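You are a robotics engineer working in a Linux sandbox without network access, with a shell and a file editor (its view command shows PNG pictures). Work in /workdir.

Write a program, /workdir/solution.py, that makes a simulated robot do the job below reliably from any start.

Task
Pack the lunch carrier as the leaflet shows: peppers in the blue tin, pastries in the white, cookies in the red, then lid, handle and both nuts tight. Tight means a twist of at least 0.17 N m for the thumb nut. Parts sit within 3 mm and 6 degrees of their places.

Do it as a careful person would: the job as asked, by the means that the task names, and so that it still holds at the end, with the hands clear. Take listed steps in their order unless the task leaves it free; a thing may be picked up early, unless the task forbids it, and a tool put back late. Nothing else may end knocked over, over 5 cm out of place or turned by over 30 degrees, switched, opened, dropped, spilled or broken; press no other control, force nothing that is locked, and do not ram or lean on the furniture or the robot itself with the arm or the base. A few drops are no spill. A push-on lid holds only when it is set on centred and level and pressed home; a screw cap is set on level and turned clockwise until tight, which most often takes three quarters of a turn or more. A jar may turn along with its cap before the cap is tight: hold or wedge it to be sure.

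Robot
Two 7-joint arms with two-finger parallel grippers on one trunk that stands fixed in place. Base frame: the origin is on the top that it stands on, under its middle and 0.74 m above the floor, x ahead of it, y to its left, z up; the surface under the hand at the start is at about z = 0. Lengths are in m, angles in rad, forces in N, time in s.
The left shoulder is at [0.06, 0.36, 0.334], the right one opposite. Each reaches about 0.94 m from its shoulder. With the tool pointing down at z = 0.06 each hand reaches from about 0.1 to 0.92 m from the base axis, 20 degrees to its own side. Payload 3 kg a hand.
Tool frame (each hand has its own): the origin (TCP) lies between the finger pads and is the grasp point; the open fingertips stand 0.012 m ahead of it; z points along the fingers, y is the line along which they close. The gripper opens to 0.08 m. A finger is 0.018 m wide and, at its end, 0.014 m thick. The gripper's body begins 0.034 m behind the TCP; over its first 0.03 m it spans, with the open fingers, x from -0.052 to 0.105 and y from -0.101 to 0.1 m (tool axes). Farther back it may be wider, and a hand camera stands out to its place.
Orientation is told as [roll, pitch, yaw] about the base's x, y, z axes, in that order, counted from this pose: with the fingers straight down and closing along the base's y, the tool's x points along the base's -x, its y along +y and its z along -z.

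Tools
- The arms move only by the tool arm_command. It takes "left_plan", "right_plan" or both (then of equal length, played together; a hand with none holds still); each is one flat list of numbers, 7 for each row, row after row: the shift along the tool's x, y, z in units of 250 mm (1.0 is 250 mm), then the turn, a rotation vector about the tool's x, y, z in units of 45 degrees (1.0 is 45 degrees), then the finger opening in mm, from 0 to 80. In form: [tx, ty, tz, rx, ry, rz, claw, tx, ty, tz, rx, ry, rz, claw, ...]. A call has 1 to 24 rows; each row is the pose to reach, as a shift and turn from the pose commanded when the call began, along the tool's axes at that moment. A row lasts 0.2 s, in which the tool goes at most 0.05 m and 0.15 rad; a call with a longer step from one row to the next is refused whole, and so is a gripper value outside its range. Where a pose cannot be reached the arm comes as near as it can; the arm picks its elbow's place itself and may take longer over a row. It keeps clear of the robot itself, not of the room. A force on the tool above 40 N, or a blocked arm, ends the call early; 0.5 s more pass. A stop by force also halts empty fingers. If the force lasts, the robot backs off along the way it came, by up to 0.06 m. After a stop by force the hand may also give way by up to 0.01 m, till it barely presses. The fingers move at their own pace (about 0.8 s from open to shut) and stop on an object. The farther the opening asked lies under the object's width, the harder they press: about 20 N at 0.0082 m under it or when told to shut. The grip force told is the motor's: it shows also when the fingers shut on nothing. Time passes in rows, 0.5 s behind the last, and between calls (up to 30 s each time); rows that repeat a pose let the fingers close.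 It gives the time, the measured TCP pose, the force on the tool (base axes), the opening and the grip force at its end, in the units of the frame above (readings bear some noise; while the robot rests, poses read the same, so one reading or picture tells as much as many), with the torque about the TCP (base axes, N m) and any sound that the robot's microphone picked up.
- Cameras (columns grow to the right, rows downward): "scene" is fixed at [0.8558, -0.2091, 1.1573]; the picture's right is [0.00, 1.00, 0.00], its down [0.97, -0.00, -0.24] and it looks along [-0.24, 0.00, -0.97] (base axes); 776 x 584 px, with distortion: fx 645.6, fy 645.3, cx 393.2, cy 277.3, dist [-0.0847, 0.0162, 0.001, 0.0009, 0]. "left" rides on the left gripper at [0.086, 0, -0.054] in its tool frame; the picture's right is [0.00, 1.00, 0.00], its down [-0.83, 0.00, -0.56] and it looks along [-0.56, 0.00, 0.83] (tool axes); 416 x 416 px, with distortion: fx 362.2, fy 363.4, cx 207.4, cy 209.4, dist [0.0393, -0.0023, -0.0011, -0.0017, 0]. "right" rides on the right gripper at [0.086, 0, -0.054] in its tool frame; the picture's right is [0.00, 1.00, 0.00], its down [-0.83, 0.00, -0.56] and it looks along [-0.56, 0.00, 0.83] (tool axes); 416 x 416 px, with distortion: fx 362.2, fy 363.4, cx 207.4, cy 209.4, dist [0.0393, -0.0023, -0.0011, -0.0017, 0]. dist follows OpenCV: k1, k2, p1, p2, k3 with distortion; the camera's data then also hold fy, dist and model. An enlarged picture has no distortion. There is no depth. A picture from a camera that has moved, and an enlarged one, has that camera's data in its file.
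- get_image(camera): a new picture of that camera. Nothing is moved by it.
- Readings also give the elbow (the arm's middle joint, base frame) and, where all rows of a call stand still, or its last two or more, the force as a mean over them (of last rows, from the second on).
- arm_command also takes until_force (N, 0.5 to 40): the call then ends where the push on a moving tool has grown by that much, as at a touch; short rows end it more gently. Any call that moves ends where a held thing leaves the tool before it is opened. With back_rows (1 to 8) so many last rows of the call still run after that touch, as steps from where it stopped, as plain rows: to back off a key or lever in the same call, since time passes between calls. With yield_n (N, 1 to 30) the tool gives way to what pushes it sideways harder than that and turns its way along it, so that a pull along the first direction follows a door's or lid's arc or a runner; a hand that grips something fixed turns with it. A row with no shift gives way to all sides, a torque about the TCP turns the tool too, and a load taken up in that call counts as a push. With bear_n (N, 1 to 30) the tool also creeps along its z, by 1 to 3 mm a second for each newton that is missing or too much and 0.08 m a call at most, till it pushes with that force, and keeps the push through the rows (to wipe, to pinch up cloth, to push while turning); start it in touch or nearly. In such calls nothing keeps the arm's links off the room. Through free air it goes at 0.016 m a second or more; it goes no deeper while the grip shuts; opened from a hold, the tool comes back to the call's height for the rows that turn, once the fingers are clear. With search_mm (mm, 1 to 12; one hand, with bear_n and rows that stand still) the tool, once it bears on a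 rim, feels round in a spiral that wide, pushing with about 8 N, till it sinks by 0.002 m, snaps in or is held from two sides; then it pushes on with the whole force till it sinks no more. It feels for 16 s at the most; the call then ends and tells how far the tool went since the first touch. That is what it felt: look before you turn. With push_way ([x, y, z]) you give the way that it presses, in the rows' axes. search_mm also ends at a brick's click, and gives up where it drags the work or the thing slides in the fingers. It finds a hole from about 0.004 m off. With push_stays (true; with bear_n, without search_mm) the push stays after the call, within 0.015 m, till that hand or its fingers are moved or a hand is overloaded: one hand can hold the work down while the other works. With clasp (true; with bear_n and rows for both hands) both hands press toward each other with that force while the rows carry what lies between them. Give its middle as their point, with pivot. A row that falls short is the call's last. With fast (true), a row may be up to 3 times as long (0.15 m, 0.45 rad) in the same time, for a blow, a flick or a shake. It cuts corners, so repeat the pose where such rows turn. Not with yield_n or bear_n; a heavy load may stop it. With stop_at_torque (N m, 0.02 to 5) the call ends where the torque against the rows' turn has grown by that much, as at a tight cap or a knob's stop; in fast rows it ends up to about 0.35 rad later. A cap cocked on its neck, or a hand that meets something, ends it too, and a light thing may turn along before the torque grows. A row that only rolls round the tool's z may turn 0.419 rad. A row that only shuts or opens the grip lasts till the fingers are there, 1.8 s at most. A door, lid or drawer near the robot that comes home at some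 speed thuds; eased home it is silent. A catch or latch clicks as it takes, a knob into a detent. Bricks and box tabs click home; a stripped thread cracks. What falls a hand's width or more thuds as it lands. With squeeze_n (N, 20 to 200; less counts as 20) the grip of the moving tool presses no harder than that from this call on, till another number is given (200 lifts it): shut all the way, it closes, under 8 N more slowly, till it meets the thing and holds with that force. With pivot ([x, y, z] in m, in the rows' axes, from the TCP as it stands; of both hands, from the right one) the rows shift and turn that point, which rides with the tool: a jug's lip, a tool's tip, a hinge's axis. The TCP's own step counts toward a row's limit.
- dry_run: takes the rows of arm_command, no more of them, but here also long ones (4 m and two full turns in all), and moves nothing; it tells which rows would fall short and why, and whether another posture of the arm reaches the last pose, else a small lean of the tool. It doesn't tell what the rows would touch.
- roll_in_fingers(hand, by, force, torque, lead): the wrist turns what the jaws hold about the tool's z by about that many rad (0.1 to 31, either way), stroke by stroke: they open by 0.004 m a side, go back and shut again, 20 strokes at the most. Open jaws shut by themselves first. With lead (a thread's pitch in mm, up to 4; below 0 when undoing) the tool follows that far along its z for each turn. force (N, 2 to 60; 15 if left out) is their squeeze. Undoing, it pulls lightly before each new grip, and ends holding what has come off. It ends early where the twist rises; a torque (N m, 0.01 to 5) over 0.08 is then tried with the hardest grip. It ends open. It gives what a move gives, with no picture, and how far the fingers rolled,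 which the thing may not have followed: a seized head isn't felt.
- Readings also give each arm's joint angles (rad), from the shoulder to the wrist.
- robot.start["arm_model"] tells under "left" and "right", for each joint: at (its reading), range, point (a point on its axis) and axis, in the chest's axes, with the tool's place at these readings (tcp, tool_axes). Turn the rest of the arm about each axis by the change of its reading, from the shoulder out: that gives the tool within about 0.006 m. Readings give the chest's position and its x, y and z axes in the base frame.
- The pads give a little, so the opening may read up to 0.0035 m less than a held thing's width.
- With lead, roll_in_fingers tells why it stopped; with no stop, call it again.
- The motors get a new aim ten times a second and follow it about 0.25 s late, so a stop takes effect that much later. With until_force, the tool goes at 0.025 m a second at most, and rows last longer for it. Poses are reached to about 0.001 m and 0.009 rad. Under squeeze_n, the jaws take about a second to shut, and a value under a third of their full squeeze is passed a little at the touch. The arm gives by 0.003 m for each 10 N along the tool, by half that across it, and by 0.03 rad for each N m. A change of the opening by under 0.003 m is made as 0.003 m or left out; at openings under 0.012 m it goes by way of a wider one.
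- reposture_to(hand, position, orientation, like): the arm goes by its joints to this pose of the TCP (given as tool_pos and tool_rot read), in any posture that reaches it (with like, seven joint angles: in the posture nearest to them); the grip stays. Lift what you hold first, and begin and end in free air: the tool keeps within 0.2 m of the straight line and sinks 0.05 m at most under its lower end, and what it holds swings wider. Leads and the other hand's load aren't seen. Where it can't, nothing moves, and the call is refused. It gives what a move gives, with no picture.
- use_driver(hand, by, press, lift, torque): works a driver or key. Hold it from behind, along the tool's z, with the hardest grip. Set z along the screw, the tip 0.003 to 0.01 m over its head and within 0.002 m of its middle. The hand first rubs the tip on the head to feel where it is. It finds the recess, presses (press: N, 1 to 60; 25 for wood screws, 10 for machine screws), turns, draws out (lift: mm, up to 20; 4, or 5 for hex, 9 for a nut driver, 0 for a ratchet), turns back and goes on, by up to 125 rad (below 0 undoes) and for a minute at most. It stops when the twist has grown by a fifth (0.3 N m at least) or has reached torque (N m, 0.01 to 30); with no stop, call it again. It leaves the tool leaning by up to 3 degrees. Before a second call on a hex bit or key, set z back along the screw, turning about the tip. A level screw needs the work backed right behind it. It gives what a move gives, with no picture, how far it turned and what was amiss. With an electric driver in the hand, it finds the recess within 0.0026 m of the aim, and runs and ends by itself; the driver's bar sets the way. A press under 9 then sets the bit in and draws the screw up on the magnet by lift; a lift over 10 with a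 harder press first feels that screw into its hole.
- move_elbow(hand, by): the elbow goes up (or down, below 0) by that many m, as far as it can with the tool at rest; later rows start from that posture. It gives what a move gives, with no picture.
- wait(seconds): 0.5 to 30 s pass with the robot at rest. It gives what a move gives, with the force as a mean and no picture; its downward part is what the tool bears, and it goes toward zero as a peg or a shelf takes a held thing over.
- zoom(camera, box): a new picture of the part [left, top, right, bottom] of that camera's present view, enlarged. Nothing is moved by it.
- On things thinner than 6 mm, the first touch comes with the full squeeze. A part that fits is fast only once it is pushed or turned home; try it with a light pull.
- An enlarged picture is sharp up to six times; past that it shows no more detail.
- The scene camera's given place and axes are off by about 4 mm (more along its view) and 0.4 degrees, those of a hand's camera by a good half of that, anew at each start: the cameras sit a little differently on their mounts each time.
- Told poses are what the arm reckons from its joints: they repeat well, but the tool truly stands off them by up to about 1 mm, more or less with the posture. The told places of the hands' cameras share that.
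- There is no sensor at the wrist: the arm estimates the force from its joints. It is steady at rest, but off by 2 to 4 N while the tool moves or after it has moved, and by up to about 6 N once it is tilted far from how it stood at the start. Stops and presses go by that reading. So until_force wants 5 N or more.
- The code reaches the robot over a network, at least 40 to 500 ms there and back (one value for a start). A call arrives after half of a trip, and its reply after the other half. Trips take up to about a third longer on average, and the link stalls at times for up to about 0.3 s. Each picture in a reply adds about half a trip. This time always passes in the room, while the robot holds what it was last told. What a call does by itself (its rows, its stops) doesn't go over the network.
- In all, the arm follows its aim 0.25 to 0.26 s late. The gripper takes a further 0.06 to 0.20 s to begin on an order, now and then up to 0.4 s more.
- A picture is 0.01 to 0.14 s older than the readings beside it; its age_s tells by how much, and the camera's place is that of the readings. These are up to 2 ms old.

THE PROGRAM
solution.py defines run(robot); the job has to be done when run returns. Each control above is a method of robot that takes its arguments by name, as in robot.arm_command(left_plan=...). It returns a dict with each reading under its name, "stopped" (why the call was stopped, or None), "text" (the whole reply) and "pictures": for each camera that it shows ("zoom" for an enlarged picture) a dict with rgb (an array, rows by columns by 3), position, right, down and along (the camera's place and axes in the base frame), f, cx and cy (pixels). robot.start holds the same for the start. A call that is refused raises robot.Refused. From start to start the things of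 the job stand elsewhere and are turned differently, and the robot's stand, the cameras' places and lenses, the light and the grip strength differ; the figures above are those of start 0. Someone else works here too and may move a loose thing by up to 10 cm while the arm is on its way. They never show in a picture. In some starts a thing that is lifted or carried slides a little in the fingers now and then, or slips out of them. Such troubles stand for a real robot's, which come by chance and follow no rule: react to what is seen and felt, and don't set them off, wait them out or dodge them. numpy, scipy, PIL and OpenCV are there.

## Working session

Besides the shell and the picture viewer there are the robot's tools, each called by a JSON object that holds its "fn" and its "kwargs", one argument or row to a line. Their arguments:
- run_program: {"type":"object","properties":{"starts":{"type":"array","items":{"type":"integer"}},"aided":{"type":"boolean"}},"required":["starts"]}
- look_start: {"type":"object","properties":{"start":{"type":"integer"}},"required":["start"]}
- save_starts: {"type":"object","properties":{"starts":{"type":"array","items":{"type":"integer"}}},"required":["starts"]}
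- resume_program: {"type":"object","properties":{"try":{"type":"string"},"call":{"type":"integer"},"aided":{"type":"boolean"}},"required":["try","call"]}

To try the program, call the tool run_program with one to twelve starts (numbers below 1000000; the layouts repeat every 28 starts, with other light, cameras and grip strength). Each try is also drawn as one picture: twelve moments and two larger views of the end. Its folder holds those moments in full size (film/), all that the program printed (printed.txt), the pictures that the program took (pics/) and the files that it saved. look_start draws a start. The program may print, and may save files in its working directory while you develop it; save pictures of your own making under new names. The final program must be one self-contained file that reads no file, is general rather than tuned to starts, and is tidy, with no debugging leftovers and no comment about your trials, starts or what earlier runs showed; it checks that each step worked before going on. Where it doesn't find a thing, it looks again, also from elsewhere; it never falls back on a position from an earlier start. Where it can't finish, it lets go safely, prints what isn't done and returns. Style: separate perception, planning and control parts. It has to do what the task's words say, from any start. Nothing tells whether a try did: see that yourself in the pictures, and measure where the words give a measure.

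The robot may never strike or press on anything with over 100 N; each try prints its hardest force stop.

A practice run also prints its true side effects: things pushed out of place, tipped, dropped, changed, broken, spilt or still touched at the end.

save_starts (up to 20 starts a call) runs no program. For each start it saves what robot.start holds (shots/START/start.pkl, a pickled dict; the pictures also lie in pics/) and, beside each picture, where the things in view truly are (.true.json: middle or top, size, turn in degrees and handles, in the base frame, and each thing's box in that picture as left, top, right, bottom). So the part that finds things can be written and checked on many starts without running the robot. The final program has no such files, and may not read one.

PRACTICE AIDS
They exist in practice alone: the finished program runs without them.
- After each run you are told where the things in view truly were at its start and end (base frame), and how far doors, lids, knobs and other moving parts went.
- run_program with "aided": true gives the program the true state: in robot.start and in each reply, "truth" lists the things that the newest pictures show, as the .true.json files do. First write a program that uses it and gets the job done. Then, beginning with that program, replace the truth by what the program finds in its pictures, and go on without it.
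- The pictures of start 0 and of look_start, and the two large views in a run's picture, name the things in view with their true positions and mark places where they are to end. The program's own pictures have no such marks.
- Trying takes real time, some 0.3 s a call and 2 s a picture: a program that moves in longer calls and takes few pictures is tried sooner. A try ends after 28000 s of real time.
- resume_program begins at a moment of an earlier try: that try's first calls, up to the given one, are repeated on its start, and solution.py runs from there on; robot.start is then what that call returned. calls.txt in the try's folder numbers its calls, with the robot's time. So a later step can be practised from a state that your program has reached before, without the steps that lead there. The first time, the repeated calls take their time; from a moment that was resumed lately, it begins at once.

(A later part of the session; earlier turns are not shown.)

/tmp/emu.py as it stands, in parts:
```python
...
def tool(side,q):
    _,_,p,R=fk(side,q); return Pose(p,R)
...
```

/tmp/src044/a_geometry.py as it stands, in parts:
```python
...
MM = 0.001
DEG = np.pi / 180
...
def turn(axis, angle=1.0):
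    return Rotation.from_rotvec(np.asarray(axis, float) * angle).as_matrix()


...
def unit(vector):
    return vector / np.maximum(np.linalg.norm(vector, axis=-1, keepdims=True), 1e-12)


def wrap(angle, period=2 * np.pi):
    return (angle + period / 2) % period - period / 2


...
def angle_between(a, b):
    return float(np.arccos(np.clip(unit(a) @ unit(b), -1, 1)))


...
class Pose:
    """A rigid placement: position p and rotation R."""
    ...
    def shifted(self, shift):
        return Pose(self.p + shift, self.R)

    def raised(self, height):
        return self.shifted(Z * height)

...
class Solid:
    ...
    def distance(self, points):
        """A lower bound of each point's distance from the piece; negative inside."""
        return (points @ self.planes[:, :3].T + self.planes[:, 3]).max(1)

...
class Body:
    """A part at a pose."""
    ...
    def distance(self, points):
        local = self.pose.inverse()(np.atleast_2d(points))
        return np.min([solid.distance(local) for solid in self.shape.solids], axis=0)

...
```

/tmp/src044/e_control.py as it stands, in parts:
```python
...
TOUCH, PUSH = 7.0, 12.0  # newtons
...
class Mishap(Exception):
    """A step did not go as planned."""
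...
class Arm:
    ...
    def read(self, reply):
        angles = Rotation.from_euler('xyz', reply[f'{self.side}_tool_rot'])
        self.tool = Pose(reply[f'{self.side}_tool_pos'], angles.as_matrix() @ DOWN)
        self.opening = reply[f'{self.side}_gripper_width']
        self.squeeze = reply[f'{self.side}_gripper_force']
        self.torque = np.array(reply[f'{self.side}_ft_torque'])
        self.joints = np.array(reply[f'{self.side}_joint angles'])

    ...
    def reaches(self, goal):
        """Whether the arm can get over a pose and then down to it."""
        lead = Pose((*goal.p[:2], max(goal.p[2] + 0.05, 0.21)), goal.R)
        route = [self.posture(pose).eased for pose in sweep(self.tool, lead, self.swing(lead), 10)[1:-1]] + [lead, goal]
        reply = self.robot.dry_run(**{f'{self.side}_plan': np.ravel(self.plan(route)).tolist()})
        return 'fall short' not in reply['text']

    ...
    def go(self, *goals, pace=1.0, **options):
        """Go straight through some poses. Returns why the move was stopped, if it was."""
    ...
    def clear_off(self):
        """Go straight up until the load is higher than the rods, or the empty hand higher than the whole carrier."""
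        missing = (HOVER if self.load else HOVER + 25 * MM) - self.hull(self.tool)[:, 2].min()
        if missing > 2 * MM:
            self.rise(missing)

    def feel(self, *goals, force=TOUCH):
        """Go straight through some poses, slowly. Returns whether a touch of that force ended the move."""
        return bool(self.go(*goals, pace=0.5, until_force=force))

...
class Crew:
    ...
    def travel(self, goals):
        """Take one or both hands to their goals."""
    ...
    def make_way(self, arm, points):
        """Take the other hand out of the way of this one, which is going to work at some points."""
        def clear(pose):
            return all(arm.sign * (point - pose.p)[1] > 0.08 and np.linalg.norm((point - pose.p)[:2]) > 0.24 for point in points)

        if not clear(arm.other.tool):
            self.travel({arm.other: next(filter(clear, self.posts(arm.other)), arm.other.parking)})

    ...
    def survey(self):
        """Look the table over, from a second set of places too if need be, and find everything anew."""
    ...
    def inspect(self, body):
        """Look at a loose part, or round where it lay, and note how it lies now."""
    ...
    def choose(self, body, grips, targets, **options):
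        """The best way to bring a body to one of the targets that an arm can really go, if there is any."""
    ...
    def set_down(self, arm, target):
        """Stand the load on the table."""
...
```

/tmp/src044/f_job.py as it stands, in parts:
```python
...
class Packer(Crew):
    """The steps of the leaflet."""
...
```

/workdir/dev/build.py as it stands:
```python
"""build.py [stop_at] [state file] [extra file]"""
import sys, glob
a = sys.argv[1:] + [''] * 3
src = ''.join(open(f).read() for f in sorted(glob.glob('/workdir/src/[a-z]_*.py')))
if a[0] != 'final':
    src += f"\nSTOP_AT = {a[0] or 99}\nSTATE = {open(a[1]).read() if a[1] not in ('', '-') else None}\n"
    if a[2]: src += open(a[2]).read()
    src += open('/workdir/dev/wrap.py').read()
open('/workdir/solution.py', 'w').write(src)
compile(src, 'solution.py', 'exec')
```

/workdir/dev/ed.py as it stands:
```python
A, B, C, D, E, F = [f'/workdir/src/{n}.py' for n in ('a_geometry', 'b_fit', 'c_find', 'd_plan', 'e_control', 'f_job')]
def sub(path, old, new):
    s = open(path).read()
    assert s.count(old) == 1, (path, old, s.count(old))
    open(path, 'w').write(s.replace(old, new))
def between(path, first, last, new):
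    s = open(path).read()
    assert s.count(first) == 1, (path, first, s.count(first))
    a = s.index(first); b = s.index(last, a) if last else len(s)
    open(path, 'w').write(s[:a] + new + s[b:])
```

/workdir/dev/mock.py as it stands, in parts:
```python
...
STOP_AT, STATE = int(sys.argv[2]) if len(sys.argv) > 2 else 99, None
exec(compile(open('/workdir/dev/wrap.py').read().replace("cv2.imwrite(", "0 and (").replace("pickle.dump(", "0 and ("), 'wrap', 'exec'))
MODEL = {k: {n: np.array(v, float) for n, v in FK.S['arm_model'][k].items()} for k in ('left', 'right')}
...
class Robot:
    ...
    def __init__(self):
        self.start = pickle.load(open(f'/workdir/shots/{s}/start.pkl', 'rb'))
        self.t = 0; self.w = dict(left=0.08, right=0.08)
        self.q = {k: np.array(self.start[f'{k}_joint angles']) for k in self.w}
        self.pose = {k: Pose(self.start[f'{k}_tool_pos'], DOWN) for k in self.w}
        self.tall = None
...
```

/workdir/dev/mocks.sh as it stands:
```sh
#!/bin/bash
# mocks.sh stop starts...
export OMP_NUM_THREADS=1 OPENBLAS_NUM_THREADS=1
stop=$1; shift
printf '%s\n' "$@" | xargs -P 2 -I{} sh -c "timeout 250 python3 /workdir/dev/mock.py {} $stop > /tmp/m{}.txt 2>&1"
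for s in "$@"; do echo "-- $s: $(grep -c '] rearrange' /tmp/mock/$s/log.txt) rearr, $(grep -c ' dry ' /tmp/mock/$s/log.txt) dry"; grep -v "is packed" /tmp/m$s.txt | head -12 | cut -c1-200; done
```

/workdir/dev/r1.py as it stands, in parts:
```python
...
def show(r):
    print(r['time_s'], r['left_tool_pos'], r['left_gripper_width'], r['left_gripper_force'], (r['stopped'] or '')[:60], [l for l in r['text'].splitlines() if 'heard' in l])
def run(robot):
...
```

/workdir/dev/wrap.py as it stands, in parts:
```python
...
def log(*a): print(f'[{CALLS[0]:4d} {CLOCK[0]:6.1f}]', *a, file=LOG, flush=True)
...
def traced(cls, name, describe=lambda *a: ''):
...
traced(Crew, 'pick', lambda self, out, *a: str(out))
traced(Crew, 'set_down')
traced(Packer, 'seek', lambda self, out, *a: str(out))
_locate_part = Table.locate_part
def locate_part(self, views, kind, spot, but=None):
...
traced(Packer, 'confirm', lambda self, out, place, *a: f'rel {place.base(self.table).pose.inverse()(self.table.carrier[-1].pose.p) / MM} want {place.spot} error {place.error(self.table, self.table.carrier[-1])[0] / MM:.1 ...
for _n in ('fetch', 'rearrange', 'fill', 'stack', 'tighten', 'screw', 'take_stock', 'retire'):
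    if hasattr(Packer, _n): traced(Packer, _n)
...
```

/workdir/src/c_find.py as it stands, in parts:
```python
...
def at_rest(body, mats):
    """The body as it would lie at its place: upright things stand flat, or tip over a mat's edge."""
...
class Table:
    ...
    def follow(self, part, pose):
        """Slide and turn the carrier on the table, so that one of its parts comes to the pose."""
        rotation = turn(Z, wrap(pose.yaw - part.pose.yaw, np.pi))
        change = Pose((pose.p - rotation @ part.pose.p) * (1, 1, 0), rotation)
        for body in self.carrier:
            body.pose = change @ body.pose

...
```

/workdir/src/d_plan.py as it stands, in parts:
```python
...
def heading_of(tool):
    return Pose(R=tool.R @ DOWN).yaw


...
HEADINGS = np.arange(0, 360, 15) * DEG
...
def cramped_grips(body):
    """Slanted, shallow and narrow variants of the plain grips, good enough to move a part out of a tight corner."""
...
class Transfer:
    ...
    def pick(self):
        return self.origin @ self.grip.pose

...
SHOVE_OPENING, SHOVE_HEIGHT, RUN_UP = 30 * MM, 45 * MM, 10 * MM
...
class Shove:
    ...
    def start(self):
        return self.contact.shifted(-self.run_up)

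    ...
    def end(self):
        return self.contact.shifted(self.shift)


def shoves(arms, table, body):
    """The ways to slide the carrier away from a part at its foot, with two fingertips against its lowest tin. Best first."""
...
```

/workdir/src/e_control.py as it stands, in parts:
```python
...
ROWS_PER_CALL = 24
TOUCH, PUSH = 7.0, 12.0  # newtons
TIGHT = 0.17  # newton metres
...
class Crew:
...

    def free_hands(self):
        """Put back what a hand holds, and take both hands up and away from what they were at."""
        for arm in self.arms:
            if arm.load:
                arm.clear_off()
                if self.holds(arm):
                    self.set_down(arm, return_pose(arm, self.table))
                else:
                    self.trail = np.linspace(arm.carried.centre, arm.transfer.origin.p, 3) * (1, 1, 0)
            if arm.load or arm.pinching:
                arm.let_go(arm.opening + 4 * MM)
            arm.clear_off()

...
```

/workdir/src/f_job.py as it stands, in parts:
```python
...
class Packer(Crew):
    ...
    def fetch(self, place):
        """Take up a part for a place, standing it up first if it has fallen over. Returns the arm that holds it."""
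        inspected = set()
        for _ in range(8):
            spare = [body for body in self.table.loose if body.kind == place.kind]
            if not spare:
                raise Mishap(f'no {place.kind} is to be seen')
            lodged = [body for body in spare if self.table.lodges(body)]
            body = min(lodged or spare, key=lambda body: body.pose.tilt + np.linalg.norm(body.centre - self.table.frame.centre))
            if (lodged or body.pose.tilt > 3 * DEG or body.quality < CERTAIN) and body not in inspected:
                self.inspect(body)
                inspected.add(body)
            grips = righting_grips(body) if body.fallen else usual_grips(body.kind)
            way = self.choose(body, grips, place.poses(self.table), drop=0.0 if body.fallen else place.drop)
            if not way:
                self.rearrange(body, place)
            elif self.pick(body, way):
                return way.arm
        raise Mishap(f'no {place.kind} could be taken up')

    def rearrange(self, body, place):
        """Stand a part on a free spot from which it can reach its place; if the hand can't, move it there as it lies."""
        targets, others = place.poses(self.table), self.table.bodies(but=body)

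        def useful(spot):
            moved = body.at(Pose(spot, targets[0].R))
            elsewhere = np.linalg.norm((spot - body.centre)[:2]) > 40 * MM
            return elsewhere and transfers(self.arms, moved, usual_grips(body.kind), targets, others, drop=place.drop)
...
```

```bash
cd /workdir; python3 - <<'EOF'
import sys; sys.path.insert(0,'dev')
from ed import *
sub(E, '''    def free_hands(self):''', '''    def shove(self, way):
        """Slide the carrier over the table, and find everything anew."""
        arm, frame = way.arm, self.table.frame
        arm.claw = SHOVE_OPENING
        self.travel({arm: way.start.raised(45 * MM)})
        if arm.feel(way.start):
            raise Mishap('the fingers met something on their way down beside the carrier')
        arm.feel(way.end, force=SHOVE)
        shift = unit(way.shift) * max(0.0, (arm.tool.p - way.contact.p) @ unit(way.shift))
        self.table.follow(frame, frame.pose.shifted(shift))
        self.table.slid += shift
        arm.go(arm.aim.shifted(-way.run_up))
        arm.clear_off()
        self.survey()

    def free_hands(self):''')
sub(E, "TOUCH, PUSH = 7.0, 12.0  # newtons", "TOUCH, PUSH, SHOVE = 7.0, 12.0, 18.0  # newtons")
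sub(F, '''        if not way:
            raise Mishap(f'there is no room for the hand at the {body.kind}')
        if self.pick(body, way):
            self.set_down(way.arm, way.target)
''', '''        if not way:
            self.make_room(body)
        elif self.pick(body, way):
            self.set_down(way.arm, way.target)

    def make_room(self, body):
        """Slide the carrier a little away from a part that lies too near it for the hand."""
        for way in shoves(self.arms, self.table, body)[:12]:
            self.make_way(way.arm, [way.start.p, way.end.p])
            if way.arm.reaches(way.start) and way.arm.reaches(way.end):
                return self.shove(way)
        raise Mishap(f'there is no room for the hand at the {body.kind}')
''')
EOF
cat > /tmp/spots.py <<'EOF'
import re, sys
for s in sys.argv[1:]:
    L = open(f'/tmp/mock/{s}/log.txt').read().splitlines(); out = []
    last = None
    for l in L:
        m = re.search(r'choose -> (\w+) pick \[(.*?)\] h(\S+) lean (\d+) release \[(.*?)\] h(\S+) lean (\d+)', l)
        if m: last = m
        if '] set_down' in l and last: out.append(f"{last[1][0]} {[round(float(v)) for v in last[2].split()[:2]]}->{[round(float(v)) for v in last[5].split()[:2]]} L{last[4]}/{last[7]}")
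    print(s, ' | '.join(out))
EOF
bash dev/mocks.sh 6 0 1 2 3 4 5 8 11 14 16 18 19 21 24 27 2>&1 | grep -v "stopped as\|end$" ; python3 /tmp/spots.py 0 1 2 3 4 5 8 11 14 16 18 19 21 24 27
```

```text
-- 0: 4 rearr, 0 dry
start 0 cpu 50 {'elbow': 7.0, 'hinge': 0.598, 'link': 0.045, 'hand': 1.0, 'repost': 0.0}
-- 1: 5 rearr, 0 dry
start 1 cpu 76 {'elbow': 13.0, 'hinge': 0.674, 'link': 0.043, 'hand': 1.0, 'repost': 0.0}
-- 2: 3 rearr, 0 dry
start 2 cpu 44 {'elbow': 6.0, 'hinge': 0.486, 'link': 0.025, 'hand': 1.0, 'repost': 0.0}
-- 3: 1 rearr, 0 dry
start 3 cpu 17 {'elbow': 6.0, 'hinge': 0.439, 'link': 0.039, 'hand': 1.0, 'repost': 0.0}
-- 4: 2 rearr, 0 dry
start 4 cpu 30 {'elbow': 6.0, 'hinge': 0.538, 'link': 0.019, 'hand': 1.0, 'repost': 0.0}
-- 5: 3 rearr, 0 dry
start 5 cpu 36 {'elbow': 7.0, 'hinge': 0.682, 'link': 0.026, 'hand': 1.0, 'repost': 0.0}
-- 8: 4 rearr, 0 dry
[104] LINK right -3 [ 0.81  0.92 -0.69  1.83 -0.38  0.94 -0.93] [ 0.65 -0.38  0.06]
start 8 cpu 54 {'elbow': 9.0, 'hinge': 0.614, 'link': -0.003, 'hand': 1.0, 'repost': 0.0}
-- 11: 1 rearr, 0 dry
start 11 cpu 18 {'elbow': 3.0, 'hinge': 0.415, 'link': 0.043, 'hand': 1.0, 'repost': 0.0}
-- 14: 3 rearr, 0 dry
start 14 cpu 40 {'elbow': 7.0, 'hinge': 0.574, 'link': 0.039, 'hand': 1.0, 'repost': 0.0}
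-- 16: 2 rearr, 0 dry
start 16 cpu 34 {'elbow': 7.0, 'hinge': 0.637, 'link': 0.051, 'hand': 1.0, 'repost': 0.0}
-- 18: 1 rearr, 0 dry
start 18 cpu 16 {'elbow': 12.0, 'hinge': 0.608, 'link': 0.045, 'hand': 1.0, 'repost': 0.0}
-- 19: 2 rearr, 0 dry
start 19 cpu 34 {'elbow': 7.0, 'hinge': 0.622, 'link': 0.024, 'hand': 1.0, 'repost': 0.0}
-- 21: 2 rearr, 0 dry
start 21 cpu 26 {'elbow': 2.0, 'hinge': 0.495, 'link': 0.044, 'hand': 1.0, 'repost': 0.0}
-- 24: 2 rearr, 0 dry
start 24 cpu 29 {'elbow': 6.0, 'hinge': 0.522, 'link': 0.024, 'hand': 1.0, 'repost': 0.0}
-- 27: 1 rearr, 0 dry
[126] LINK right 1 [-0.14  0.76  0.55  2.09  0.62  0.21 -1.8 ] [ 0.6  -0.11  0.02]
[127] LINK right 1 [-0.14  0.76  0.55  2.09  0.62  0.21 -1.8 ] [ 0.6  -0.11  0.02]
start 27 cpu 17 {'elbow': 11.0, 'hinge': 0.41, 'link': 0.001, 'hand': 1.0, 'repost': 0.0}
0 l [639, -102]->[664, -48] L2/2 | r [662, -47]->[642, 12] L38/48 | l [544, 300]->[640, 103] L30/56
1 r [634, -109]->[622, -342] L30/30 | r [623, -341]->[631, -426] L30/56 | l [706, 40]->[663, -50] L1/2 | r [661, -50]->[641, 53] L38/48
2 l [657, -104]->[655, -9] L14/10 | r [654, -7]->[601, 195] L34/52 | l [653, 311]->[641, 150] L29/56
3 l [640, 305]->[640, -39] L53/32
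4 l [707, -50]->[664, 64] L2/2 | l [662, 63]->[560, 188] L38/48
5 l [678, -107]->[635, 78] L33/26 | l [634, 74]->[651, 14] L42/44 | l [585, 311]->[645, 56] L30/52
8 r [662, -106]->[651, -376] L34/52 | l [702, 57]->[663, 110] L1/2 | l [662, 109]->[640, 189] L38/48
11 l [622, 307]->[640, 51] L50/32
14 l [548, 312]->[562, 237] L27/56 | l [618, 301]->[643, 237] L30/56
16 l [706, 38]->[665, -50] L1/2 | r [663, -49]->[643, 146] L38/48
18 r [709, -8]->[643, -39] L12/68
19 l [705, 34]->[664, -49] L0/2 | r [662, -48]->[641, 55] L38/48
21 l [535, 312]->[640, 8] L30/56
24 r [644, -103]->[639, 53] L30/56
27 r [603, -109]->[640, -34] L28/56
```

```bash
cd /workdir; python3 - <<'EOF'
import pickle
for s in (20, 11, 23, 7, 24, 27, 13, 16): print(s, pickle.load(open(f'shots/{s}/start.pkl','rb'))['left_tool_pos'][0])
EOF
cat > dev/x10.py <<'EOF'

# ---------------------------------------------------------------- saboteur: lays a part at the frame's foot first
SCRIPTS = {KEYS}
SCRIPT = {}
def sabotage(self, again):
    if again: return
    kind, a, r = SCRIPT['kind'], SCRIPT['a'] * DEG, SCRIPT['r'] * MM
    body = max((b for b in self.table.loose if b.kind == kind), key=lambda b: (b.pose.tilt > 1) * (kind == 'pepper') - np.linalg.norm(b.centre - self.table.frame.centre))
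    self.inspect(body)
    c = self.table.frame.pose.p + r * np.array([np.cos(a), np.sin(a), 0])
    Rs = [turn(Z, y) @ (body.pose.R if body.fallen else np.eye(3)) for y in HEADINGS]
    targets = [at_rest(Body(kind, Pose(c - R @ body.shape.centre, R)), self.table.mats) for R in Rs]
    targets = [t.pose for t in targets if self.table.frame.distance(t.skin + Z * 0).min() > 0.5 * MM and np.linalg.norm((t.skin - self.table.frame.pose.p)[:, :2], axis=1).min() > 60 * MM]
    for _ in range(3):
        way = self.choose(body, cramped_grips(body), targets)
        if self.pick(body, way):
            self.set_down(way.arm, way.target)
            return self.survey()
_steps2, _run2 = Packer.steps, run
def steps(self):
    if not SCRIPT: return _steps2(self)
    kept = [s for s in _steps2(self) if s[0].split()[-1] not in SCRIPT['skip']]
    last = [k for k, s in enumerate(kept) if s[0].split()[-1] == SCRIPT['kind']][SCRIPT['n'] - 1]
    return [('sabotage', partial(sabotage, self))] + kept[:last + 1]
Packer.steps = _steps = steps
def run(robot):
    key = min(SCRIPTS, key=lambda k: abs(k - robot.start['left_tool_pos'][0]))
    if abs(key - robot.start['left_tool_pos'][0]) < 2e-4: SCRIPT.update(SCRIPTS[key])
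    _run2(robot)
EOF
python3 - <<'EOF'
import pickle
cases = {20: dict(kind='cookie', a=125, r=82, n=1, skip=('pepper', 'pastry')),
         11: dict(kind='cookie', a=65, r=84, n=1, skip=('pepper', 'pastry')),
         23: dict(kind='nut', a=105, r=78, n=1, skip=('pepper', 'pastry', 'cookie')),
         16: dict(kind='nut', a=60, r=78, n=1, skip=('pepper', 'pastry', 'cookie')),
         24: dict(kind='pepper', a=75, r=86, n=4, skip=()),
         27: dict(kind='pepper', a=45, r=85, n=4, skip=())}
keys = {pickle.load(open(f'/workdir/shots/{s}/start.pkl','rb'))['left_tool_pos'][0]: v for s, v in cases.items()}
s = open('/workdir/dev/x10.py').read().replace('{KEYS}', repr(keys))
open('/workdir/dev/x10.py','w').write(s)
EOF
sed -i "s/for _n in ('fetch', 'rearrange',/for _n in ('make_room', 'fetch', 'rearrange',/" dev/wrap.py
python3 - <<'EOF'
s = open('/workdir/dev/wrap.py').read()
s = s.replace("traced(Crew, 'set_down')\n", "traced(Crew, 'set_down')\ntraced(Crew, 'shove', lambda self, out, w: f'{w.arm.side} contact {w.contact.p / MM} h{heading_of(w.contact) / DEG:.0f} lean {angle_between(w.contact.R[:, 2], -Z) / DEG:.0f} shift {w.shift / MM} slid {self.table.slid / MM}')\n")
open('/workdir/dev/wrap.py','w').write(s)
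m = open('/workdir/dev/mock.py').read()
if 'EXTRA' not in m:
    m = m.replace("exec(compile(open('/workdir/dev/wrap.py')", "if os.environ.get('EXTRA'): exec(open(os.environ['EXTRA']).read())\nexec(compile(open('/workdir/dev/wrap.py')")
    open('/workdir/dev/mock.py','w').write(m)
EOF
EXTRA=/workdir/dev/x10.py bash dev/mocks.sh 99 20 11 23 16 24 27; grep -h "shove ->\|MISHAP" /tmp/mock/{20,11,23,16,24,27}/log.txt
```

```text
20 0.5391
11 0.6234
23 0.5046
7 0.6266
24 0.5236
27 0.586
13 0.575
16 0.6035
-- 20: 1 rearr, 0 dry
[157 195] end
start 20 cpu 36 {'elbow': 6.0, 'hinge': 0.394, 'link': 0.043, 'hand': 1.0, 'repost': 0.0}
-- 11: 1 rearr, 0 dry
[164 205] end
start 11 cpu 36 {'elbow': 10.0, 'hinge': 0.444, 'link': 0.039, 'hand': 1.0, 'repost': 0.0}
-- 23: 1 rearr, 0 dry
[200 237] end
start 23 cpu 33 {'elbow': 10.0, 'hinge': 0.541, 'link': 0.091, 'hand': 1.0, 'repost': 0.0}
-- 16: 1 rearr, 0 dry
[206 245] end
start 16 cpu 32 {'elbow': 12.0, 'hinge': 0.512, 'link': 0.034, 'hand': 1.0, 'repost': 0.0}
-- 24: 2 rearr, 0 dry
[203 260] end
start 24 cpu 34 {'elbow': 10.0, 'hinge': 0.732, 'link': 0.026, 'hand': 1.0, 'repost': 0.0}
-- 27: 2 rearr, 0 dry
[203 266] end
start 27 cpu 38 {'elbow': 13.0, 'hinge': 0.458, 'link': 0.035, 'hand': 1.0, 'repost': 0.0}
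[ 133  165.0] shove -> right contact [ 405.41 -162.53   45.  ] h150 lean 30 shift [ 34.64 -20.     0.  ] slid [ 34.64 -20.     0.  ] cpu 0.5
[ 140  174.1] shove -> left contact [ 524.29 -116.62   45.  ] h45 lean 45 shift [-28.28 -28.28   0.  ] slid [-28.28 -28.28   0.  ] cpu 0.5
[ 177  212.8] shove -> right contact [ 511.01 -117.38   45.  ] h105 lean 45 shift [ 10.35 -38.64   0.  ] slid [ 10.35 -38.64   0.  ] cpu 0.5
[ 183  218.3] shove -> left contact [ 512.09 -127.18   45.  ] h45 lean 45 shift [-28.28 -28.28   0.  ] slid [-28.28 -28.28   0.  ] cpu 0.6
```

```bash
cd /workdir; grep -h "choose ->\|rearrange\|=====" /tmp/mock/24/log.txt | tail -12 | cut -c1-170; grep -h "choose ->\|rearrange\|=====" /tmp/mock/27/log.txt | tail -9 | cut -c1-170; sed -i "s/'a': 45, 'r': 85/'a': 80, 'r': 81/" dev/x10.py; EXTRA=/workdir/dev/x10.py bash dev/mocks.sh 99 27;  grep -h "choose ->\|rearrange\|=====\|shove" /tmp/mock/27/log.txt | tail -12 | cut -c1-170; python3 dev/build.py 99 - dev/x10.py
```

```text
[ 101  124.8] choose -> left pick [634.84 135.37  41.  ] h0 lean 13 release [ 503.5  -192.82   43.3 ] h155 lean 13 gripcost 0 cpu 0.7
[ 120  153.4] ===== 5 packing a pepper
[ 123  155.1] choose -> left pick [627.88 219.98  41.  ] h-90 lean 13 release [ 469.11 -205.43   43.3 ] h-115 lean 13 gripcost 2 cpu 0.7
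[ 141  179.4] ===== 6 packing a pepper
[ 147  190.4] choose -> none cpu 0.7
[ 147  190.4] rearrange pepper pepper
[ 147  190.4] choose -> none cpu 0.8
[ 150  193.1] choose -> left pick [ 499.39 -103.11   23.09] h56 lean 18 release [615.67  41.83  31.09] h26 lean 18 gripcost 1.875 cpu 4.2
[ 164  211.0] choose -> none cpu 1.2
[ 164  211.0] rearrange pepper pepper
[ 166  211.0] choose -> left pick [617.24  42.6   27.46] h-154 lean 46 release [639.02 -37.92  32.09] h-124 lean 40 gripcost 0.0 cpu 6.1
[ 181  228.6] choose -> left pick [632.94 -39.09  41.  ] h-169 lean 13 release [ 490.9  -158.43   43.3 ] h-115 lean 13 gripcost 0 cpu 0.7
[ 142  189.6] ===== 6 packing a pepper
[ 149  201.7] choose -> none cpu 0.8
[ 149  201.7] rearrange pepper pepper
[ 149  201.7] choose -> none cpu 1.3
[ 151  201.7] choose -> right pick [ 486.48 -159.02   23.09] h53 lean 14 release [ 520.68 -409.71   31.09] h53 lean 14 gripcost 1.875 cpu 10.1
[ 167  222.0] choose -> none cpu 1.1
[ 167  222.0] rearrange pepper pepper
[ 169  222.0] choose -> right pick [ 521.74 -408.32   27.46] h53 lean 26 release [ 616.91 -336.36   32.09] h53 lean 60 gripcost 0.0 cpu 3.9
[ 182  236.6] choose -> right pick [ 623.05 -335.51   41.  ] h8 lean 13 release [ 413.48 -194.67   43.3 ] h-52 lean 13 gripcost 0 cpu 0.6
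-- 27: 2 rearr, 0 dry
[201 269] end
start 27 cpu 34 {'elbow': 9.0, 'hinge': 0.496, 'link': 0.047, 'hand': 1.0, 'repost': 0.0}
[  99  129.8] choose -> left pick [624.23 153.68  41.  ] h-135 lean 13 release [ 449.85 -199.03   43.3 ] h-142 lean 13 gripcost 0 cpu 0.7
[ 117  154.9] ===== 5 packing a pepper
[ 120  155.8] choose -> left pick [575.84 279.7   33.55] h-104 lean 12 release [ 445.49 -235.41   43.3 ] h128 lean 13 gripcost 0 cpu 0.7
[ 140  189.0] ===== 6 packing a pepper
[ 145  198.1] choose -> none cpu 0.9
[ 145  198.1] rearrange pepper pepper
[ 145  198.1] choose -> none cpu 0.9
[ 150  203.4] choose -> right pick [ 443.8  -135.23   22.72] h98 lean 16 release [ 503.94 -422.83   30.72] h-22 lean 16 gripcost 5.0 cpu 6.3
[ 164  223.1] choose -> none cpu 1.0
[ 164  223.1] rearrange pepper pepper
[ 166  223.1] choose -> right pick [ 505.32 -419.48   27.46] h68 lean 46 release [ 616.91 -336.36   32.09] h128 lean 40 gripcost 0.0 cpu 2.8
[ 180  238.9] choose -> right pick [ 621.85 -340.1    41.  ] h143 lean 13 release [ 413.48 -194.67   43.3 ] h128 lean 13 gripcost 2 cpu 0.7
```

{"fn": "run_program", "kwargs": {
  "starts": [20,11,23,16,24,27],
  "aided": true
}}

```text
start 20: the program ran to its end; ended at 340 s after 159 calls; force stops 0; side effects: none; picture: runs/045_start20/film.png
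truly, at the start (base frame, m): carrier frame middle [0.464, -0.197, 0.082], turned 88.0 degrees; blue food tin middle [0.619, -0.339, 0.036], turned -104.0 degrees; white food tin middle [0.576, -0.588, 0.03], turned 93.0 degrees; red food tin middle [0.384, -0.392, 0.026], turned 33.0 degrees; stuffed pepper middle [0.637, -0.069, 0.029], turned 119.0 degrees; stuffed pepper middle [0.633, 0.048, 0.029], turned 87.0 degrees; stuffed pepper middle [0.564, 0.218, 0.029], turned 67.0 degrees; stuffed pepper middle [0.645, 0.237, 0.029], turned -72.0 degrees; coiled pastry middle [0.554, -0.021, 0.019], turned 87.0 degrees; coiled pastry middle [0.639, 0.143, 0.019], turned 73.0 degrees; syrup cookie middle [0.474, -0.006, 0.019], turned -161.0 degrees; syrup cookie middle [0.481, 0.056, 0.019], turned 87.0 degrees; syrup cookie middle [0.524, 0.137, 0.019], turned 84.0 degrees; syrup cookie middle [0.489, 0.212, 0.019], turned 87.0 degrees; carrier lid middle [0.389, -0.605, 0.021], turned -44.0 degrees; carrier handle middle [0.411, 0.062, 0.03], turned 87.0 degrees
truly, at the end (base frame, m): carrier frame middle [0.491, -0.222, 0.082], turned 87.0 degrees; blue food tin middle [0.492, -0.222, 0.032], turned -93.0 degrees; white food tin middle [0.491, -0.221, 0.076], turned 87.0 degrees; red food tin middle [0.491, -0.221, 0.11], turned 87.0 degrees; stuffed pepper middle [0.637, -0.069, 0.029], turned 119.0 degrees; stuffed pepper middle [0.633, 0.048, 0.029], turned 87.0 degrees; stuffed pepper middle [0.564, 0.218, 0.029], turned 67.0 degrees; stuffed pepper middle [0.645, 0.237, 0.029], turned -72.0 degrees; coiled pastry middle [0.554, -0.021, 0.019], turned 87.0 degrees; coiled pastry middle [0.639, 0.143, 0.019], turned 73.0 degrees; syrup cookie middle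 [0.47, -0.196, 0.109], turned 61.0 degrees; syrup cookie middle [0.481, 0.056, 0.019], turned 87.0 degrees; syrup cookie middle [0.524, 0.137, 0.019], turned 84.0 degrees; syrup cookie middle [0.489, 0.212, 0.019], turned 87.0 degrees; carrier lid middle [0.389, -0.605, 0.021], turned -44.0 degrees; carrier handle middle [0.411, 0.062, 0.03], turned 87.0 degrees
The carrier is packed.
[159 340] end

start 11: the program ran to its end; ended at 390 s after 164 calls; force stops 0; side effects: none; picture: runs/045_start11/film.png
truly, at the start (base frame, m): carrier frame middle [0.476, -0.166, 0.082], turned 89.0 degrees; blue food tin middle [0.632, -0.401, 0.036], turned 22.0 degrees; white food tin middle [0.592, -0.575, 0.03], turned 88.0 degrees; red food tin middle [0.323, -0.305, 0.019], turned -97.0 degrees; stuffed pepper middle [0.63, -0.02, 0.029], turned 90.0 degrees; stuffed pepper middle [0.63, 0.058, 0.029], turned 90.0 degrees; stuffed pepper middle [0.625, 0.307, 0.019], turned 6.0 degrees; stuffed pepper middle [0.418, 0.283, 0.023], turned -28.0 degrees; coiled pastry middle [0.548, -0.023, 0.019], turned 175.0 degrees; coiled pastry middle [0.555, 0.075, 0.019], turned 90.0 degrees; syrup cookie middle [0.478, -0.02, 0.019], turned 90.0 degrees; syrup cookie middle [0.478, 0.058, 0.019], turned 90.0 degrees; syrup cookie middle [0.56, 0.279, 0.015], turned -124.0 degrees; syrup cookie middle [0.411, 0.201, 0.019], turned 3.0 degrees; carrier lid middle [0.427, -0.609, 0.021], turned 39.0 degrees; carrier handle middle [0.408, 0.06, 0.03], turned 90.0 degrees
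truly, at the end (base frame, m): carrier frame middle [0.449, -0.19, 0.082], turned 93.0 degrees; blue food tin middle [0.448, -0.191, 0.032], turned 93.0 degrees; white food tin middle [0.449, -0.191, 0.076], turned 93.0 degrees; red food tin middle [0.45, -0.19, 0.11], turned -87.0 degrees; stuffed pepper middle [0.63, -0.02, 0.029], turned 90.0 degrees; stuffed pepper middle [0.63, 0.058, 0.029], turned 90.0 degrees; stuffed pepper middle [0.625, 0.307, 0.019], turned 6.0 degrees; stuffed pepper middle [0.418, 0.283, 0.023], turned -28.0 degrees; coiled pastry middle [0.548, -0.023, 0.019], turned 175.0 degrees; coiled pastry middle [0.555, 0.075, 0.019], turned 90.0 degrees; syrup cookie middle [0.426, -0.168, 0.109], turned -13.0 degrees; syrup cookie middle [0.478, 0.058, 0.019], turned 90.0 degrees; syrup cookie middle [0.56, 0.279, 0.015], turned -124.0 degrees; syrup cookie middle [0.411, 0.201, 0.019], turned 3.0 degrees; carrier lid middle [0.427, -0.609, 0.021], turned 39.0 degrees; carrier handle middle [0.408, 0.06, 0.03], turned 90.0 degrees
The carrier is packed.
[164 389] end

start 23: the program ran to its end; ended at 408 s after 224 calls; force stops 0; side effects: none; picture: runs/045_start23/film.png
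truly, at the start (base frame, m): carrier frame middle [0.529, -0.185, 0.082], turned -2.0 degrees; blue food tin middle [0.614, -0.406, 0.036], turned 83.0 degrees; white food tin middle [0.611, -0.602, 0.03], turned 133.0 degrees; red food tin middle [0.407, -0.379, 0.026], turned 120.0 degrees; stuffed pepper middle [0.666, -0.024, 0.029], turned -122.0 degrees; stuffed pepper middle [0.655, 0.054, 0.029], turned 30.0 degrees; stuffed pepper middle [0.466, 0.284, 0.022], turned -96.0 degrees; stuffed pepper middle [0.547, 0.101, 0.029], turned 20.0 degrees; coiled pastry middle [0.555, -0.015, 0.019], turned 90.0 degrees; coiled pastry middle [0.388, 0.2, 0.019], turned 113.0 degrees; syrup cookie middle [0.488, -0.021, 0.019], turned -80.0 degrees; syrup cookie middle [0.478, 0.058, 0.019], turned 90.0 degrees; syrup cookie middle [0.478, 0.136, 0.019], turned 90.0 degrees; syrup cookie middle [0.526, 0.216, 0.019], turned 55.0 degrees; carrier lid middle [0.393, -0.59, 0.021], turned -12.0 degrees; carrier handle middle [0.416, 0.006, 0.03], turned 95.0 degrees
truly, at the end (base frame, m): carrier frame middle [0.538, -0.219, 0.082], turned -4.0 degrees; blue food tin middle [0.538, -0.22, 0.032], turned 176.0 degrees; white food tin middle [0.538, -0.219, 0.076], turned 176.0 degrees; red food tin middle [0.538, -0.219, 0.11], turned 176.0 degrees; stuffed pepper middle [0.666, -0.024, 0.029], turned -122.0 degrees; stuffed pepper middle [0.655, 0.054, 0.029], turned 30.0 degrees; stuffed pepper middle [0.466, 0.284, 0.022], turned -96.0 degrees; stuffed pepper middle [0.547, 0.101, 0.029], turned 20.0 degrees; coiled pastry middle [0.555, -0.015, 0.019], turned 90.0 degrees; coiled pastry middle [0.388, 0.2, 0.019], turned 113.0 degrees; syrup cookie middle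 [0.488, -0.021, 0.019], turned -80.0 degrees; syrup cookie middle [0.478, 0.058, 0.019], turned 90.0 degrees; syrup cookie middle [0.478, 0.136, 0.019], turned 90.0 degrees; syrup cookie middle [0.526, 0.216, 0.019], turned 55.0 degrees; carrier lid middle [0.539, -0.218, 0.135], turned -31.0 degrees; carrier handle middle [0.538, -0.22, 0.17], turned 176.0 degrees
While packing a white tin: the white tin does not sit in its place.
The carrier is packed.
[224 408] end

start 16: the program ran to its end; ended at 418 s after 231 calls; force stops 0; side effects: none; picture: runs/045_start16/film.png
truly, at the start (base frame, m): carrier frame middle [0.463, -0.176, 0.082], turned 97.0 degrees; blue food tin middle [0.537, -0.402, 0.036], turned -6.0 degrees; white food tin middle [0.641, -0.592, 0.03], turned -78.0 degrees; red food tin middle [0.312, -0.38, 0.022], turned -80.0 degrees; stuffed pepper middle [0.642, -0.036, 0.029], turned -163.0 degrees; stuffed pepper middle [0.703, 0.04, 0.02], turned -112.0 degrees; stuffed pepper middle [0.63, 0.136, 0.029], turned 90.0 degrees; stuffed pepper middle [0.627, 0.228, 0.029], turned 138.0 degrees; coiled pastry middle [0.552, 0.001, 0.019], turned 15.0 degrees; coiled pastry middle [0.555, 0.075, 0.019], turned 90.0 degrees; syrup cookie middle [0.478, -0.02, 0.019], turned 90.0 degrees; syrup cookie middle [0.478, 0.058, 0.019], turned 90.0 degrees; syrup cookie middle [0.501, 0.185, 0.019], turned -137.0 degrees; syrup cookie middle [0.428, 0.247, 0.019], turned -26.0 degrees; carrier lid middle [0.485, -0.552, 0.021], turned -12.0 degrees; carrier handle middle [0.408, 0.06, 0.03], turned 90.0 degrees
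truly, at the end (base frame, m): carrier frame middle [0.438, -0.201, 0.082], turned 93.0 degrees; blue food tin middle [0.438, -0.202, 0.032], turned 93.0 degrees; white food tin middle [0.439, -0.201, 0.076], turned -87.0 degrees; red food tin middle [0.437, -0.201, 0.11], turned -87.0 degrees; stuffed pepper middle [0.642, -0.036, 0.029], turned -163.0 degrees; stuffed pepper middle [0.703, 0.04, 0.02], turned -112.0 degrees; stuffed pepper middle [0.63, 0.136, 0.029], turned 90.0 degrees; stuffed pepper middle [0.627, 0.228, 0.029], turned 138.0 degrees; coiled pastry middle [0.552, 0.001, 0.019], turned 15.0 degrees; coiled pastry middle [0.555, 0.075, 0.019], turned 90.0 degrees; syrup cookie middle [0.478, -0.02, 0.019], turned 90.0 degrees; syrup cookie middle [0.478, 0.058, 0.019], turned 90.0 degrees; syrup cookie middle [0.501, 0.185, 0.019], turned -137.0 degrees; syrup cookie middle [0.428, 0.247, 0.019], turned -26.0 degrees; carrier lid middle [0.437, -0.201, 0.135], turned 36.0 degrees; carrier handle middle [0.437, -0.201, 0.17], turned 93.0 degrees
While packing a nut: the fingers met something on their way down to the nut.
The carrier is packed.
[231 418] end

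start 24: the program ran to its end; ended at 536 s after 225 calls; force stops 0; side effects: none; picture: runs/045_start24/film.png
truly, at the start (base frame, m): carrier frame middle [0.48, -0.183, 0.082], turned 110.0 degrees; blue food tin middle [0.64, -0.415, 0.036], turned 99.0 degrees; white food tin middle [0.598, -0.611, 0.03], turned 136.0 degrees; red food tin middle [0.393, -0.404, 0.026], turned 25.0 degrees; stuffed pepper middle [0.645, -0.1, 0.019], turned 22.0 degrees; stuffed pepper middle [0.654, 0.051, 0.029], turned -134.0 degrees; stuffed pepper middle [0.63, 0.136, 0.029], turned 90.0 degrees; stuffed pepper middle [0.63, 0.214, 0.029], turned 90.0 degrees; coiled pastry middle [0.548, -0.035, 0.019], turned -166.0 degrees; coiled pastry middle [0.535, 0.132, 0.019], turned -171.0 degrees; syrup cookie middle [0.478, -0.02, 0.019], turned 90.0 degrees; syrup cookie middle [0.478, 0.058, 0.019], turned 90.0 degrees; syrup cookie middle [0.463, 0.162, 0.019], turned -150.0 degrees; syrup cookie middle [0.532, 0.283, 0.015], turned 51.0 degrees; carrier lid middle [0.398, -0.595, 0.021], turned -126.0 degrees; carrier handle middle [0.401, 0.034, 0.03], turned -107.0 degrees
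truly, at the end (base frame, m): carrier frame middle [0.48, -0.183, 0.082], turned 110.0 degrees; blue food tin middle [0.48, -0.182, 0.032], turned 110.0 degrees; white food tin middle [0.598, -0.611, 0.03], turned 136.0 degrees; red food tin middle [0.393, -0.404, 0.026], turned 25.0 degrees; stuffed pepper middle [0.493, -0.153, 0.031], turned 101.0 degrees; stuffed pepper middle [0.451, -0.169, 0.031], turned -100.0 degrees; stuffed pepper middle [0.509, -0.196, 0.031], turned -25.0 degrees; stuffed pepper middle [0.466, -0.211, 0.031], turned 155.0 degrees; coiled pastry middle [0.548, -0.035, 0.019], turned -166.0 degrees; coiled pastry middle [0.535, 0.132, 0.019], turned -171.0 degrees; syrup cookie middle [0.478, -0.02, 0.019], turned 90.0 degrees; syrup cookie middle [0.478, 0.058, 0.019], turned 90.0 degrees; syrup cookie middle [0.463, 0.162, 0.019], turned -150.0 degrees; syrup cookie middle [0.532, 0.283, 0.015], turned 51.0 degrees; carrier lid middle [0.398, -0.595, 0.021], turned -126.0 degrees; carrier handle middle [0.401, 0.034, 0.03], turned -107.0 degrees
The carrier is packed.
[225 536] end

start 27: the program ran to its end; ended at 399 s after 208 calls; force stops 0; side effects: none; picture: runs/045_start27/film.png
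truly, at the start (base frame, m): carrier frame middle [0.43, -0.215, 0.082], turned -7.0 degrees; blue food tin middle [0.604, -0.379, 0.036], turned -98.0 degrees; white food tin middle [0.603, -0.576, 0.03], turned 32.0 degrees; red food tin middle [0.309, -0.409, 0.023], turned 170.0 degrees; stuffed pepper middle [0.63, -0.02, 0.029], turned 90.0 degrees; stuffed pepper middle [0.604, -0.106, 0.019], turned 148.0 degrees; stuffed pepper middle [0.578, 0.287, 0.021], turned -54.0 degrees; stuffed pepper middle [0.629, 0.159, 0.029], turned 101.0 degrees; coiled pastry middle [0.555, -0.015, 0.019], turned 90.0 degrees; coiled pastry middle [0.555, 0.075, 0.019], turned 90.0 degrees; syrup cookie middle [0.478, -0.02, 0.019], turned 90.0 degrees; syrup cookie middle [0.478, 0.058, 0.019], turned 90.0 degrees; syrup cookie middle [0.532, 0.148, 0.019], turned -129.0 degrees; syrup cookie middle [0.438, 0.282, 0.015], turned -34.0 degrees; carrier lid middle [0.419, -0.59, 0.021], turned 90.0 degrees; carrier handle middle [0.408, 0.06, 0.03], turned 90.0 degrees
truly, at the end (base frame, m): carrier frame middle [0.43, -0.215, 0.082], turned -7.0 degrees; blue food tin middle [0.431, -0.215, 0.032], turned -7.0 degrees; white food tin middle [0.603, -0.576, 0.03], turned 32.0 degrees; red food tin middle [0.309, -0.409, 0.023], turned 170.0 degrees; stuffed pepper middle [0.406, -0.235, 0.031], turned 68.0 degrees; stuffed pepper middle [0.411, -0.19, 0.031], turned -59.0 degrees; stuffed pepper middle [0.45, -0.24, 0.031], turned 178.0 degrees; stuffed pepper middle [0.456, -0.195, 0.031], turned 94.0 degrees; coiled pastry middle [0.555, -0.015, 0.019], turned 90.0 degrees; coiled pastry middle [0.555, 0.075, 0.019], turned 90.0 degrees; syrup cookie middle [0.478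, -0.02, 0.019], turned 90.0 degrees; syrup cookie middle [0.478, 0.058, 0.019], turned 90.0 degrees; syrup cookie middle [0.532, 0.148, 0.019], turned -129.0 degrees; syrup cookie middle [0.438, 0.282, 0.015], turned -34.0 degrees; carrier lid middle [0.419, -0.59, 0.021], turned 90.0 degrees; carrier handle middle [0.408, 0.06, 0.03], turned 90.0 degrees
The carrier is packed.
[208 399] end
```

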